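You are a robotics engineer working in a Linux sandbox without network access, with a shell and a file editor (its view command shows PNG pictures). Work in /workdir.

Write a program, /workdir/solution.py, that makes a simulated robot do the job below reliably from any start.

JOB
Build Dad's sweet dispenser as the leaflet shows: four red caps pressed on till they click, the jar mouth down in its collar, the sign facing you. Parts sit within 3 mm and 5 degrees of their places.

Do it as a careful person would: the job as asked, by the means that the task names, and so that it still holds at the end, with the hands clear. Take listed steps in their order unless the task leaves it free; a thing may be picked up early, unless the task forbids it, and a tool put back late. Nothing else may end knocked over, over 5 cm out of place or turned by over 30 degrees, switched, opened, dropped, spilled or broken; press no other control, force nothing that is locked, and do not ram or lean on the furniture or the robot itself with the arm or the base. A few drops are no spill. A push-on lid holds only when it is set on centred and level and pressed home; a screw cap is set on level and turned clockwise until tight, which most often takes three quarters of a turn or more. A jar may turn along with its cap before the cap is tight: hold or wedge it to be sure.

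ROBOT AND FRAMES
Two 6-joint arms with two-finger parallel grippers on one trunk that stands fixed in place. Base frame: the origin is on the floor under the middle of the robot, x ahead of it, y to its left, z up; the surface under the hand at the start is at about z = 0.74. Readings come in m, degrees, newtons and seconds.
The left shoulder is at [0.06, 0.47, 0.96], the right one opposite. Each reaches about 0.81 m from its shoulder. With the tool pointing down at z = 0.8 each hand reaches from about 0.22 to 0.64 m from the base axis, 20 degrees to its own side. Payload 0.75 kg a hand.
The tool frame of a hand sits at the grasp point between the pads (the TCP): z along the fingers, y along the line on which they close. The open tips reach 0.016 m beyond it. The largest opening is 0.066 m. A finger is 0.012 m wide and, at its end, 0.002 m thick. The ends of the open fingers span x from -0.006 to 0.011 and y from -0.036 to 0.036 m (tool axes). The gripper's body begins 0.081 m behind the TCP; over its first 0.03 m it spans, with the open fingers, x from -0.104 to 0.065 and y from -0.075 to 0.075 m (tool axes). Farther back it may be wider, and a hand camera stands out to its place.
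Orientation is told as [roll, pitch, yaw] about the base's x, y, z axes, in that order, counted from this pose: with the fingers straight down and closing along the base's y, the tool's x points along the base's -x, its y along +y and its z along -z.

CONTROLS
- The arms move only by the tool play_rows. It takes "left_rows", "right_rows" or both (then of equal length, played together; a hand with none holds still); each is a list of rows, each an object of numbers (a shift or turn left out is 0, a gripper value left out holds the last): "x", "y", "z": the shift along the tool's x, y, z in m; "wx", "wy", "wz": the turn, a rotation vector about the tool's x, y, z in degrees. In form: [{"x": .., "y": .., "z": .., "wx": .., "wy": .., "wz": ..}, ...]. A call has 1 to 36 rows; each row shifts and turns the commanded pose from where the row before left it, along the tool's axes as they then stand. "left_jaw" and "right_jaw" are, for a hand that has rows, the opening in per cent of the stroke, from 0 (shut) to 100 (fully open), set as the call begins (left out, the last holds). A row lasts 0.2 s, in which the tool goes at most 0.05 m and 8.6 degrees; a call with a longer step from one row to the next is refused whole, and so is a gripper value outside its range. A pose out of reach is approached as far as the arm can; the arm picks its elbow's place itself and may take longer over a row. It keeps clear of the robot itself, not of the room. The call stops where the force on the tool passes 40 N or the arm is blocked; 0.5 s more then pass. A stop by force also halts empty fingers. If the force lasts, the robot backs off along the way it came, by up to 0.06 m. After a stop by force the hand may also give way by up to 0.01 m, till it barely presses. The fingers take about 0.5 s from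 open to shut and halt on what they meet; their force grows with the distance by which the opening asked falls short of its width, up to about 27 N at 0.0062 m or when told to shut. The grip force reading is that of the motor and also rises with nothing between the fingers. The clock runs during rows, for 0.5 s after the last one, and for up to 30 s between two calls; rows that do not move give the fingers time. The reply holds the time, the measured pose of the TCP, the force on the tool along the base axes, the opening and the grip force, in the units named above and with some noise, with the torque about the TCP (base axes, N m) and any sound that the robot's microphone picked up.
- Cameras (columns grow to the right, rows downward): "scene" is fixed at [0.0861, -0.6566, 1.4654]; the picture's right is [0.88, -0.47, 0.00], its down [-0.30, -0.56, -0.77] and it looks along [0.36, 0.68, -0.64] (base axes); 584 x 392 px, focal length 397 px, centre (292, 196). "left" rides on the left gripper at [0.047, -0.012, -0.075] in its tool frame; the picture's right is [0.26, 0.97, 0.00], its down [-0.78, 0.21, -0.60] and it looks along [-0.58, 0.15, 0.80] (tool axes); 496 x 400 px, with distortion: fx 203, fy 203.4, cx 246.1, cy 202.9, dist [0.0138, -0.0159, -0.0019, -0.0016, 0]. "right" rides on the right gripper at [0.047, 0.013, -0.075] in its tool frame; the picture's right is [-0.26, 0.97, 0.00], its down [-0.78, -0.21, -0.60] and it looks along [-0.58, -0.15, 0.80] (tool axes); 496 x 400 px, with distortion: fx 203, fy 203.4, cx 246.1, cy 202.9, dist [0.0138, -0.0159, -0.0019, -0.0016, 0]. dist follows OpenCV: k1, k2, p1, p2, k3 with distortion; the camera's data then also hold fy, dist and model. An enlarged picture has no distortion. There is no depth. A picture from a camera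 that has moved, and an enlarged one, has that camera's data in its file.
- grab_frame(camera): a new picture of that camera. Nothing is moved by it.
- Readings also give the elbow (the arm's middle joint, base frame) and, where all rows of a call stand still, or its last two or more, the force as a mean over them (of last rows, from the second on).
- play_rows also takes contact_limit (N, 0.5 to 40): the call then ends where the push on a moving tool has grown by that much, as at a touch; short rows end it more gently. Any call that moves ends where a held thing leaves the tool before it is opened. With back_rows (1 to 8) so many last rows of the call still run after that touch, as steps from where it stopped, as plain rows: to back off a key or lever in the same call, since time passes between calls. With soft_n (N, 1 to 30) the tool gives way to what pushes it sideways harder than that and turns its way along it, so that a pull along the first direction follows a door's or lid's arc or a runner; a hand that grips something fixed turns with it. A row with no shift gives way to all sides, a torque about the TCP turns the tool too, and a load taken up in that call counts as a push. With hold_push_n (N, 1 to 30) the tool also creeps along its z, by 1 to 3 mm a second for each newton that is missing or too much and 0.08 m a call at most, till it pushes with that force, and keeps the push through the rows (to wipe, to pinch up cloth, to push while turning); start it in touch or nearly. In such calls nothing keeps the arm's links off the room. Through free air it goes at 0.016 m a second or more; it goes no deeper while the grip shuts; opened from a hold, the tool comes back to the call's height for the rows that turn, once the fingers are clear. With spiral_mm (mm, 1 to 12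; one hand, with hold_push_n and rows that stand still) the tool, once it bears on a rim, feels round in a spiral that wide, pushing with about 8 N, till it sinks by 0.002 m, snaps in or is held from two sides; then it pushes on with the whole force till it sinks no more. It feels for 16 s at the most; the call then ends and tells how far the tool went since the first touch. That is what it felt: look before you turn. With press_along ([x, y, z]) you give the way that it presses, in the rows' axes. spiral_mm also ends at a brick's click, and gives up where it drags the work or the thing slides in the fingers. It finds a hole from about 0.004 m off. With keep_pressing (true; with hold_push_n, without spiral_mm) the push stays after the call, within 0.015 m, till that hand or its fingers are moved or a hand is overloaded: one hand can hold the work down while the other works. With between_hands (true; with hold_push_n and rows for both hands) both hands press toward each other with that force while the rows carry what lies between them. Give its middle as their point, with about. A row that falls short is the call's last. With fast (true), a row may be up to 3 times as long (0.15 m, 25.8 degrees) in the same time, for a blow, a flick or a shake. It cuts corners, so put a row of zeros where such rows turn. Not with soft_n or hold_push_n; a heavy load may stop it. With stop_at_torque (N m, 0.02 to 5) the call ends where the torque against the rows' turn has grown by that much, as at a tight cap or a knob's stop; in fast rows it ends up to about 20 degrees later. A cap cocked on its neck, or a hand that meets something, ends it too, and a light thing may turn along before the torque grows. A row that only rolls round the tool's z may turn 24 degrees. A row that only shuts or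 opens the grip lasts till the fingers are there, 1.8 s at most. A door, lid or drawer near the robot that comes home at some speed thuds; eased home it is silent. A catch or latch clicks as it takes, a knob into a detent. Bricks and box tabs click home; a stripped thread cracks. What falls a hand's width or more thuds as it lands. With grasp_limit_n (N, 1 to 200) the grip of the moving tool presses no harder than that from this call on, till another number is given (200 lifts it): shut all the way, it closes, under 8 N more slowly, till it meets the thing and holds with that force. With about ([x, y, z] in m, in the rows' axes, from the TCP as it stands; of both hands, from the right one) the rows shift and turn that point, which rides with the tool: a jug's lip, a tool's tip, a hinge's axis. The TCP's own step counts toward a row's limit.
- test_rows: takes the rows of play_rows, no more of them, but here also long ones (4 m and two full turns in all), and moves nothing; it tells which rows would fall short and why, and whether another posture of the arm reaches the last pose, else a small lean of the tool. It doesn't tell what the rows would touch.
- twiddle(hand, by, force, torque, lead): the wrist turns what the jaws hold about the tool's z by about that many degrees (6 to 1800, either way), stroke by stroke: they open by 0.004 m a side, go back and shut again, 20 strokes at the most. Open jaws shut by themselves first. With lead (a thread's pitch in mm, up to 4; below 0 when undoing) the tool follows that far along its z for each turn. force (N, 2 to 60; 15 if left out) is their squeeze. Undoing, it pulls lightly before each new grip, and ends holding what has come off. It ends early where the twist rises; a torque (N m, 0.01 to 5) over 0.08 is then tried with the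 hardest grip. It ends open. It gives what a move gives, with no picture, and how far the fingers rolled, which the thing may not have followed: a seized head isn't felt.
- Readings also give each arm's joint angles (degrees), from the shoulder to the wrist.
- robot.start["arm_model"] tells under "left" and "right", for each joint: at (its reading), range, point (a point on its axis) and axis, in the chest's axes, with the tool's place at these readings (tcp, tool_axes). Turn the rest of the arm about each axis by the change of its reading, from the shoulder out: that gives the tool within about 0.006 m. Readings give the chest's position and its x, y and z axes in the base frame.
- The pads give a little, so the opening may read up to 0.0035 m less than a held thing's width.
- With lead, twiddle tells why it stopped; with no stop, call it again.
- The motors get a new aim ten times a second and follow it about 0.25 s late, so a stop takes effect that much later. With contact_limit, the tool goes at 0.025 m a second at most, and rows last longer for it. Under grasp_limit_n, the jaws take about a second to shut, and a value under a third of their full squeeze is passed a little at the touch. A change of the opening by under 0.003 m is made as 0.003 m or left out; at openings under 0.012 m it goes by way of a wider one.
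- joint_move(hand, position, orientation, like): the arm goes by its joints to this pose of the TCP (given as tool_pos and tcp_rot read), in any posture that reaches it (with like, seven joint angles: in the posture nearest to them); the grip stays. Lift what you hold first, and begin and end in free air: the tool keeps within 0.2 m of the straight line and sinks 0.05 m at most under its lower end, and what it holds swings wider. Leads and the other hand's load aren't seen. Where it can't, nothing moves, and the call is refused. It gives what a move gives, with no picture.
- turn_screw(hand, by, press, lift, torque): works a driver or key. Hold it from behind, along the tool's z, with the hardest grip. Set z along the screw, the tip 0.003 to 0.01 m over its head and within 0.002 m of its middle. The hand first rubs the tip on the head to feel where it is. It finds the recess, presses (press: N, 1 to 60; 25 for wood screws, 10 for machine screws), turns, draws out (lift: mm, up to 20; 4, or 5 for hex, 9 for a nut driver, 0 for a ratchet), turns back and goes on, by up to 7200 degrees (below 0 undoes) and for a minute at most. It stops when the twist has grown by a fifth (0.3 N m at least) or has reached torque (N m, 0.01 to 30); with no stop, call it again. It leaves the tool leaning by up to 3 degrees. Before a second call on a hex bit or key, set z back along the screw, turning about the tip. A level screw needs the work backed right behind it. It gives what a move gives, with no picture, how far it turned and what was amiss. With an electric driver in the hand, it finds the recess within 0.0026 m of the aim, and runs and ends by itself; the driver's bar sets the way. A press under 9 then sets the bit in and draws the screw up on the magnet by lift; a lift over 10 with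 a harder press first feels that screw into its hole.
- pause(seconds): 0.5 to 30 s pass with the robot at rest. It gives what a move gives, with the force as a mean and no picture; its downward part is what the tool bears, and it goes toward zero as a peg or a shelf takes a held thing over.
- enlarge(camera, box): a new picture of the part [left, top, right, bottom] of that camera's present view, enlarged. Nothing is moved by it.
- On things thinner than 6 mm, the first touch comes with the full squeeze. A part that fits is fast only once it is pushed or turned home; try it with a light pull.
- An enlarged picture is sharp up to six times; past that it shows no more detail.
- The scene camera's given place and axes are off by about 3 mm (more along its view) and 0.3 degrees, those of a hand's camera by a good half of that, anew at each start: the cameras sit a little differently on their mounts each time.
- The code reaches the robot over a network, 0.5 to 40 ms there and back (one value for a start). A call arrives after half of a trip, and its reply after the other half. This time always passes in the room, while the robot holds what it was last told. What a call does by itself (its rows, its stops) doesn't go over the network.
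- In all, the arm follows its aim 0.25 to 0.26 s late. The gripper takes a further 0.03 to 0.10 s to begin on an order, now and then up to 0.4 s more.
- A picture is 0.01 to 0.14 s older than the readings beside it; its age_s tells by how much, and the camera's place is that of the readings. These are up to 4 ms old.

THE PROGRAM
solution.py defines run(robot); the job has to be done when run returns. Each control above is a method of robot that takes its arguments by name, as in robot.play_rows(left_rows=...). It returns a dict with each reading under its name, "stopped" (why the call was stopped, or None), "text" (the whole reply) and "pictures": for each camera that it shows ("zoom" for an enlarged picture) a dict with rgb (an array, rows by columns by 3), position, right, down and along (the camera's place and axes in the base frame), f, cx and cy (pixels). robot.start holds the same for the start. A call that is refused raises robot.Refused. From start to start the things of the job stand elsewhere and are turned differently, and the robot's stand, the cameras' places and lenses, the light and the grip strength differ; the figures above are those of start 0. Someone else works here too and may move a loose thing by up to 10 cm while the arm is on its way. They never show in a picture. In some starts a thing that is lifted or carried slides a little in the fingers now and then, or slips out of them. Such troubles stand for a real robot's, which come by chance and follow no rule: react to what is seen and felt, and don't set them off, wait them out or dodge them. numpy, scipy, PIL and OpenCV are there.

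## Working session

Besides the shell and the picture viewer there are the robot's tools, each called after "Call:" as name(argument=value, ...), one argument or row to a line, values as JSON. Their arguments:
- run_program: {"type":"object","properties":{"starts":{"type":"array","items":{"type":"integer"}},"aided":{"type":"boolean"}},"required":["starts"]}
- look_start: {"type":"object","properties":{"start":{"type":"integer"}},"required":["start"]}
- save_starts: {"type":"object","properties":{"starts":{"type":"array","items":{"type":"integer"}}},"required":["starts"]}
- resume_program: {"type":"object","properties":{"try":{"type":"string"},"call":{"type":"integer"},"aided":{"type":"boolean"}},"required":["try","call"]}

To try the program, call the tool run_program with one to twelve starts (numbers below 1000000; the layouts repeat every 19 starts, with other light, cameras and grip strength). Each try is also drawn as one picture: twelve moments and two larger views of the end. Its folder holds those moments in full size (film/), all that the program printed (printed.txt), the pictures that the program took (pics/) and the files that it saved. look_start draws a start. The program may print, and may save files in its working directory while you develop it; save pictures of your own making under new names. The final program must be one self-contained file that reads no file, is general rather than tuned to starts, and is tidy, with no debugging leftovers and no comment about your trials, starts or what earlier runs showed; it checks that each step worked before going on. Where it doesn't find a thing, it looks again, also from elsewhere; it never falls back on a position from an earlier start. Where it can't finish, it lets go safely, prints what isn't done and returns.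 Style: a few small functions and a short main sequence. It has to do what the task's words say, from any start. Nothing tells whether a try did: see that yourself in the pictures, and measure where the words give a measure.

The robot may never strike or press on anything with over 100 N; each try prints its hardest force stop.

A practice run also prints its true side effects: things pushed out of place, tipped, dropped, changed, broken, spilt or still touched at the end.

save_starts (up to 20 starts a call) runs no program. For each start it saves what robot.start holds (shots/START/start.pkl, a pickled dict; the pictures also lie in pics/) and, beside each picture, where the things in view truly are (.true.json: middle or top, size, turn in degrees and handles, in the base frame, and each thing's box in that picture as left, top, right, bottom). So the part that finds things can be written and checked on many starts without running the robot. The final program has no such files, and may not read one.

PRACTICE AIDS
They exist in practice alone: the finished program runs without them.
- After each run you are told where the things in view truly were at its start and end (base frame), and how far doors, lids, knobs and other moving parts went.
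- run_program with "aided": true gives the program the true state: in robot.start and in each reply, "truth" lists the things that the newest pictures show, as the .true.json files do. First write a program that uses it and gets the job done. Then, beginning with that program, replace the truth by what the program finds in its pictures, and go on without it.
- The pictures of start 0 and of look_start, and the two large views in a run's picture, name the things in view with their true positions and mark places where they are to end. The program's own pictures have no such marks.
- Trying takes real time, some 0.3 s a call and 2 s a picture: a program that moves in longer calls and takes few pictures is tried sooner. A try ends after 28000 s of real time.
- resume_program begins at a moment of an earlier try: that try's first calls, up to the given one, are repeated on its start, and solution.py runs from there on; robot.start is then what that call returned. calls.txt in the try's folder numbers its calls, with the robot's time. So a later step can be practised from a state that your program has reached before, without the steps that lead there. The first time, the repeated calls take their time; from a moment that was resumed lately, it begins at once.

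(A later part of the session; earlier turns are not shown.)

View /workdir/runs/058_start154/film.png

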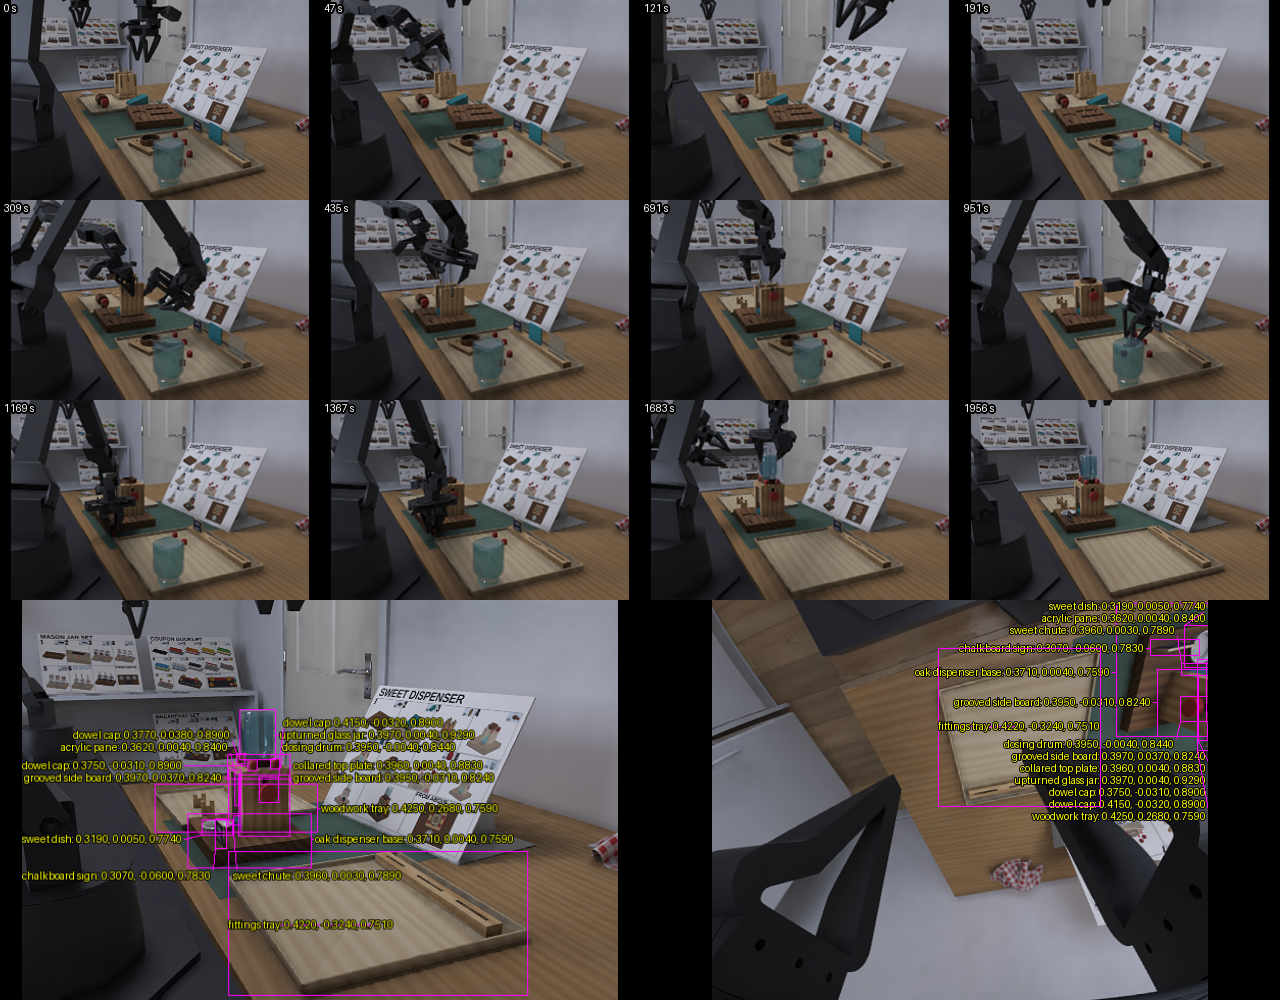

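```bash
cd /workdir && ls && cat /tmp/m58.py
```

```text
__pycache__
build.py
cl.sh
dev
lg.sh
mont.py
pics
res.sh
runs
shots
sm.py
solution.py
solution_047.py
solution_053.py
solution_056.py
solution_057.py
src
src_bak_027
src_bak_029
src_bak_032
src_bak_038
src_bak_043
src_bak_044
src_bak_045
src_bak_047
src_bak_053
src_bak_056
src_bak_057
start0
import numpy as np
# b = (left board, right board)
D={
150:dict(base=(363,-53,759,-90),chute=(388,-54,789,-90),b=[(388,-19,824,-91),(388,-87,824,89)],drum=(387,-60,844,-91),pane=(354,-53,840,90),plate=(389,-53,883,90),jar=(390,-54,929,-92),dish=(312,-52,774),sign=(301,-118,783,-90),caps=[(408,-88),(408,-19),(368,-87),(368,-19)]),
151:dict(base=(361,-3,759,-90),chute=(387,-4,789,-90),b=[(387,31,824,-91),(386,-37,824,89)],drum=(386,-10,844,-90),pane=(353,-3,840,89),plate=(387,-3,883,89),jar=(387,-3,929,-4),dish=(311,-3,774),sign=(299,-69,783,-90),caps=[(366,-37),(367,31),(406,-37),(407,31)]),
152:dict(base=(374,9,759,-91),chute=(399,8,789,-91),b=[(399,42,824,-91),(398,-26,824,89)],drum=(399,0,844,-91),pane=(365,9,840,-91),plate=(400,9,883,-91),jar=(401,9,929,88),dish=(323,9,774),sign=(311,-57,783,-91),caps=[(418,-26),(419,42),(378,-25),(379,43)]),
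153:dict(base=(360,17,759,-88),chute=(385,17,789,-89),b=[(384,51,824,-88),(386,-17,824,92)],drum=(386,11,844,-88),pane=(352,17,840,-88),plate=(386,17,883,-88),jar=(387,17,929,-89),dish=(310,16,774),sign=(300,-52,783,-89),caps=[(366,-17),(364,51),(406,-16),(404,52)]),
154:dict(base=(371,4,759,-92),chute=(396,3,789,-92),b=[(397,37,824,-92),(395,-31,824,88)],drum=(395,-4,844,-91),pane=(362,4,840,88),plate=(396,4,883,88),jar=(397,4,929,88),dish=(319,5,774),sign=(307,-60,783,-92),caps=[(375,-31),(377,38),(415,-32),(417,37)]),
155:dict(base=(363,-53,759,-89),chute=(389,-53,789,-89),b=[(387,-19,824,-89),(388,-87,824,90)],drum=(388,-60,844,-89),pane=(354,-53,840,-89),plate=(388,-53,883,90),jar=(388,-53,929,90),dish=(312,-54,774),sign=(302,-119,783,-90),caps=[(407,-19),(367,-19),(368,-87),(408,-87)]),
156:dict(base=(367,-3,759,-90),chute=(392,-3,789,-90),b=[(391,31,824,-90),(391,-37,824,90)],drum=(391,-10,844,-90),pane=(358,-3,840,90),plate=(392,-2,883,-90),jar=(392,-2,929,92),dish=(316,-3,774),sign=(305,-68,783,-90),caps=[(371,-37),(411,31),(411,-37),(371,32)]),
157:dict(base=(369,-104,759,-89),chute=(394,-103,789,-89),b=[(394,-69,824,-89),(395,-137,824,91)],drum=(395,-111,844,-89),pane=(361,-103,840,-89),plate=(395,-102,883,-89),jar=(396,-101,929,0),dish=(317,-105,774),sign=(308,-171,783,-89),caps=[(375,-137),(414,-69),(415,-137),(374,-69)]),
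158:dict(base=(372,42,759,-88),chute=(397,42,789,-88),b=[(396,76,824,-88),(398,8,824,92)],drum=(398,35,844,-88),panel=(431,44,840,-88),pane=(363,41,840,-88),plate=(398,42,883,-88),jar=(399,42,929,4),dish=(320,39,774),sign=(312,-26,783,-88),caps=[(378,8),(376,76),(418,9),(416,77)]),
159:dict(base=(362,-49,759,-89),chute=(388,-49,789,-89),b=[(387,-15,824,-89),(388,-83,824,91)],drum=(387,-57,844,-89),panel=(421,-49,840,91),pane=(353,-49,840,91),plate=(388,-49,883,91),jar=(390,-49,929,0),dish=(312,-51,774),sign=(300,-116,783,-89),caps=[(408,-83),(407,-15),(368,-83),(367,-15)]),
160:dict(base=(357,41,759,-90),chute=(383,41,789,-89),b=[(382,75,824,-90),(382,7,824,90)],drum=(382,33,844,-90),panel=(416,41,840,-90),pane=(348,41,840,-90),plate=(383,40,883,-90),jar=(384,40,929,-1),dish=(306,41,774),sign=(295,-25,783,-90),caps=[(362,7),(362,75),(402,75),(402,7)]),
161:dict(base=(359,-53,759,-90),chute=(385,-53,789,-90),b=[(384,-18,824,-90),(384,-86,824,90)],drum=(384,-61,844,-90),pane=(350,-53,840,90),plate=(385,-53,883,-90),jar=(386,-53,929,-1),dish=(309,-53,774),sign=(297,-119,783,-90),caps=[(364,-87),(364,-19),(404,-86),(404,-18)])}
S=dict(chute=(0,25,360),drum=(7.5,25,360),panel=(0,59.2,180),pane=(0,-9.2,180),plate=(0,25,180),jar=(0,25,90),dish=(0,-51,0),sign=(66,-62,360))
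for s,d in D.items():
    bx,by,_,a=d['base']; c,n=np.cos(np.radians(a)),np.sin(np.radians(a)); L=lambda p:np.array([c*(p[0]-bx)+n*(p[1]-by),-n*(p[0]-bx)+c*(p[1]-by)])
    o={k:L(d[k])-S[k][:2] for k in S if k in d}; t=[abs((d[k][3]-a+S[k][2]/2)%S[k][2]-S[k][2]/2) for k in S if k in d and S[k][2]]
    t+=[abs((d['b'][0][3]-a+180)%360-180),abs((d['b'][1][3]-a)%360-180)]
    ob=max(np.hypot(*(L(p)-q)) for p,q in zip(d['b'],((-34,25),(34,25)))); oc=max(min(np.hypot(*(L(p)-q)) for p in d['caps']) for q in((-34,5),(-34,45),(34,5),(34,45)))
    print(s,' '.join('%s %.1f'%(k,np.hypot(*v)) for k,v in o.items()),'boards %.1f caps %.1f turn %d'%(ob,oc,max(t)),'| jar-plate',(L(d['jar'])-L(d['plate'])).round(1))
```

```bash
cd /workdir && cat src/p2_kit.py
```

```text
# ------------------------------------------------------------------------------------ the kit
# Each part's frame is that of the finished dispenser: x to the right, y to the back, z up.

TABLE, TRAY_FLOOR, BASE_THICK, RACK_DEPTH, WEDGED = 740.0, 6.0, 30.0, 12.0, 2.8
BOTH = (-1, 1)
OAK, PINE, BIRCH, GLASS = (0.33, -0.3, 0.28), (0.22, -0.31, 0.26), (0.1, -0.17, 0.2), (-0.2, 0.03, 0.2)
TEAL, RED, GREY = (-0.65, 0.08, 0.4), (0.95, -0.06, 0.45), (0.03, 0.03, 0.19)


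class Kind:
    """What is known of one sort of part.

    tint, patches: its colour, and points of its body that show it.
    grips: (point, closing axis, width) for the pads.
    twins: turns about z that leave it the same.
    depth: how far it goes into its seat.
    """

    def __init__(self, shape, tint, patches, grips=(), twins=(0,), depth=0.0, clear=False):
        self.shape, self.tint, self.patches = shape, tint, np.array(patches, float)
        self.grips, self.twins, self.depth, self.clear = grips, twins, depth, clear

    def colour(self, logs):
        """How well pixels, given as logarithms, have this kind's tint: (red - green, blue - green, tolerance)."""
        if self.tint is None:
            return np.ones(logs.shape[:-1], np.float32)
        off = np.hypot(logs[..., 0] - logs[..., 1] - self.tint[0], logs[..., 2] - logs[..., 1] - self.tint[1])
        return np.exp(-(off / self.tint[2]) ** 4)


class Thing(Node):
    """A part, the base or a tray. A part has a seat, given from the base."""

    def __init__(self, name, kind, seat=None):
        super().__init__()
        self.name, self.kind, self.shape, self.seat = name, kind, kind.shape, seat
        self.grips_tried = []

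    @property
    def corners(self):
        return apply(self.pose, self.shape.corners)

    @property
    def middle(self):
        return apply(self.pose, self.shape.middle)


class Seat(Node):
    """Where a part goes, on the base or a tray: how deep it goes in there, and the kind of thing that takes it.

    A sheet that is well into deep grooves is left to glide down the rest of them, unless it splays the boards.
    """

    def __init__(self, local, parent, depth, host):
        super().__init__(local, parent)
        self.depth, self.host, self.glide, self.most_splay = depth, host, 28.0 if depth > 50 else 0.0, WEDGED

    @property
    def handover(self):
        """The pose at which the hand lets go."""
        return raised(self.pose, self.glide)


def peg(radius, tip, low, high, x, y):
    return lathe([(radius, low), (radius, high - 2.3), (tip, high)], (x, y, 0), sides=16)


def grips_round(height, width):
    return [((0, 0, height), pose(turn=Z * yaw)[:3, 0], width) for yaw in range(0, 180, 15)]


def sheet(half_width, height, tint, twins, depth, clear=False):
    return Kind(Shape([box(half_width, 2, (0, height))]), tint, box(half_width - 8, 0.1, (22, height - 8)),
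                [((x, 0, height - 13), Y, 4) for x in (0, -11, 11)], twins, depth, clear)


def tray(fittings, slots):
    rim = [box(150, (s * 141, s * 145), (0, 14)) for s in BOTH] + [box((s * 146, s * 150), 145, (0, 14)) for s in BOTH]
    patches = [(x, y, TRAY_FLOOR) for x in span(130, 65) for y in span(125, 62)]
    return Kind(Shape([box(150, 145, (0, TRAY_FLOOR))] + rim + fittings, slots, step=4.1), BIRCH, patches)


ANY_TURN = tuple(range(0, 360, 15))
BASE = Kind(Shape([box(100, 85, (-28, 0))] + [peg(3.7, 2.9, 0, 9.5, 0, y) for y in (5, 45)],
                  [box((s * 34 - 9.5, s * 34 + 9.5), (-17.5, 67.5), (-12, 0)) for s in BOTH]
                  + [rod(23.8, -5, 0, (0, -51, 0)), box((40.5, 91.5), (-64.5, -59.5), (-10, 0))]),
            OAK, box(75, 65, (0, 0)), [((0, y, -4), X, 49) for y in (15, 0, 30)] + [((0, 5, 9.5), a, 7.4) for _, a, _ in grips_round(0, 0)])
CHUTE = Kind(Shape([np.array([(x, y, z) for x in (-24, 24) for y, z in ((-42, 0), (42, 0), (42, 37.8), (-42, 12))])]),
             TEAL, box(15, 32, (8, 10)), [((0, y, z), X, 48) for y, z in ((8, 12), (24, 23), (-25, 11))], depth=9.5)
BOARD = Kind(Shape([box(8.9, 41.9, (0, 112))] + [peg(3, 1.9, 112, 132.5, 0, 20 * s) for s in BOTH],
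                   [box((3.7, 8.9), (s * 31.65, s * 36.75), (52, 112)) for s in BOTH] + [box(8.9, 5.7, (81, 112))]),
             PINE, box(3, 25, (30, 95)), [((0, 0, 72), X, 17.8)], depth=12)
DRUM = Kind(Shape([rod(23, -23.8, 23.8, axis=0), rod(4.9, -46, 48, axis=0, sides=16),
                   lathe([(14, 48), (16, 50), (16, 59), (14, 61)], axis=0)]),
            RED, box((52, 57), 5, 5), [((x, 0, 0), Y, 46) for x in (4, -4, 12)], depth=49)
PANE = sheet(29.5, 59.5, None, (0, 180), 60, clear=True)
PANEL = sheet(29.5, 59.5, TEAL, (0, 180), 60)
SIGN = sheet(25, 46, GREY, (0,), 10)
PLATE = Kind(Shape([box(46, 42, (0, 11.9)), rod(28.5, 11.9, 26)],
                   [rod(24.4, 11.9, 26), rod(18, 0, 11.9)] + [rod(3.85, 0, 11.9, (34 * a, 20 * b, 0), sides=16) for a in BOTH for b in BOTH]),
             PINE, box(38, 34, (11, 11)), grips_round(20, 57), (0, 180), 20.5)
CAP = Kind(Shape([lathe([(8, 0), (8, 12), (7.8, 12.9), (7.2, 13.7), (5.7, 14.8), (2.7, 15.8), (0, 16)], sides=24)]),
           RED, box(3, 3, (5, 11)), grips_round(10.5, 16), ANY_TURN, 8.6)
JAR = Kind(Shape([np.vstack([rounded(24.6, 11.3, 94.8), rounded(26.8, 13.5, 92.2), rounded(26.8, 13.5, 28.7), rod(22.6, 17, 17)]),
                  rod(22.6, 0, 17)]),
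           GLASS, box(14, 14, (40, 80)), [((0, 0, 74), a, 54) for a in (X, Y)], (0, 90, 180, 270), 14, clear=True)
DISH = Kind(Shape([lathe([(20.8, 0), (27, 17)])], [lathe([(20, 1.4), (26.6, 17)])]),
            GREY, box(12, 12, (5, 12)), grips_round(16.5, 53), ANY_TURN, 5)
WOODWORK_TRAY = tray([box((-121, -10), (16.5, 123.5), (6, 17.5))] + [box((x - 4.8, x + 4.8), (-89, -63), (6, 38)) for x in (11, 80)],
                     [box((x - 9.5, x + 9.5), (27.5, 112.5), (10, 17.5)) for x in (-100, -30)]
                     + [box((x - 4.8, x + 4.8), (-81.7, -70.3), (28, 38)) for x in (11, 80)])
FITTINGS_TRAY = tray([box(135, (93, 117), (6, 22))],
                     [box((x - half, x + half), (102.4, 107.6), (10, 22)) for x, half in ((-92, 26), (0, 30.5), (92, 30.5))])
SHEETS = (PANEL, SIGN, PANE)
WOODWORK, FITTINGS = (BOARD, DRUM, CHUTE, DISH), SHEETS + (PLATE, CAP, JAR)
HOSTS = {DRUM: BOARD, PANE: BOARD, PANEL: BOARD, PLATE: BOARD, CAP: BOARD, JAR: PLATE}
RACK_SLOTS = {BOARD: [(-100, 70, 10), (-30, 70, 10)], DRUM: [(45.5, -76, 33)],
              PANE: [(92, 105, 10), (0, 105, 10)], PANEL: [(0, 105, 10), (92, 105, 10)], SIGN: [(-92, 105, 10)]}


def leaflet_parts():
    """The parts in the order of the leaflet's steps."""
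    caps = [Thing("cap %d" % (k + 1), CAP, flat(x, y, 111.9)) for k, (x, y) in enumerate(((-34, 45), (-34, 5), (34, 45), (34, 5)))]
    return [Thing("chute", CHUTE, flat(0, 25, 0)), Thing("right side board", BOARD, flat(34, 25, -12, 180)),
            Thing("left side board", BOARD, flat(-34, 25, -12)), Thing("drum", DRUM, flat(0, 25, 73.9)),
            Thing("acrylic pane", PANE, flat(0, -9.2, 40)), Thing("back panel", PANEL, flat(0, 59.2, 40)),
            Thing("top plate", PLATE, flat(0, 25, 100)), *caps, Thing("jar", JAR, flat(0, 25, 111.9)),
            Thing("dish", DISH, flat(0, -51, -5)), Thing("sign", SIGN, flat(66, -62, -10))]
```

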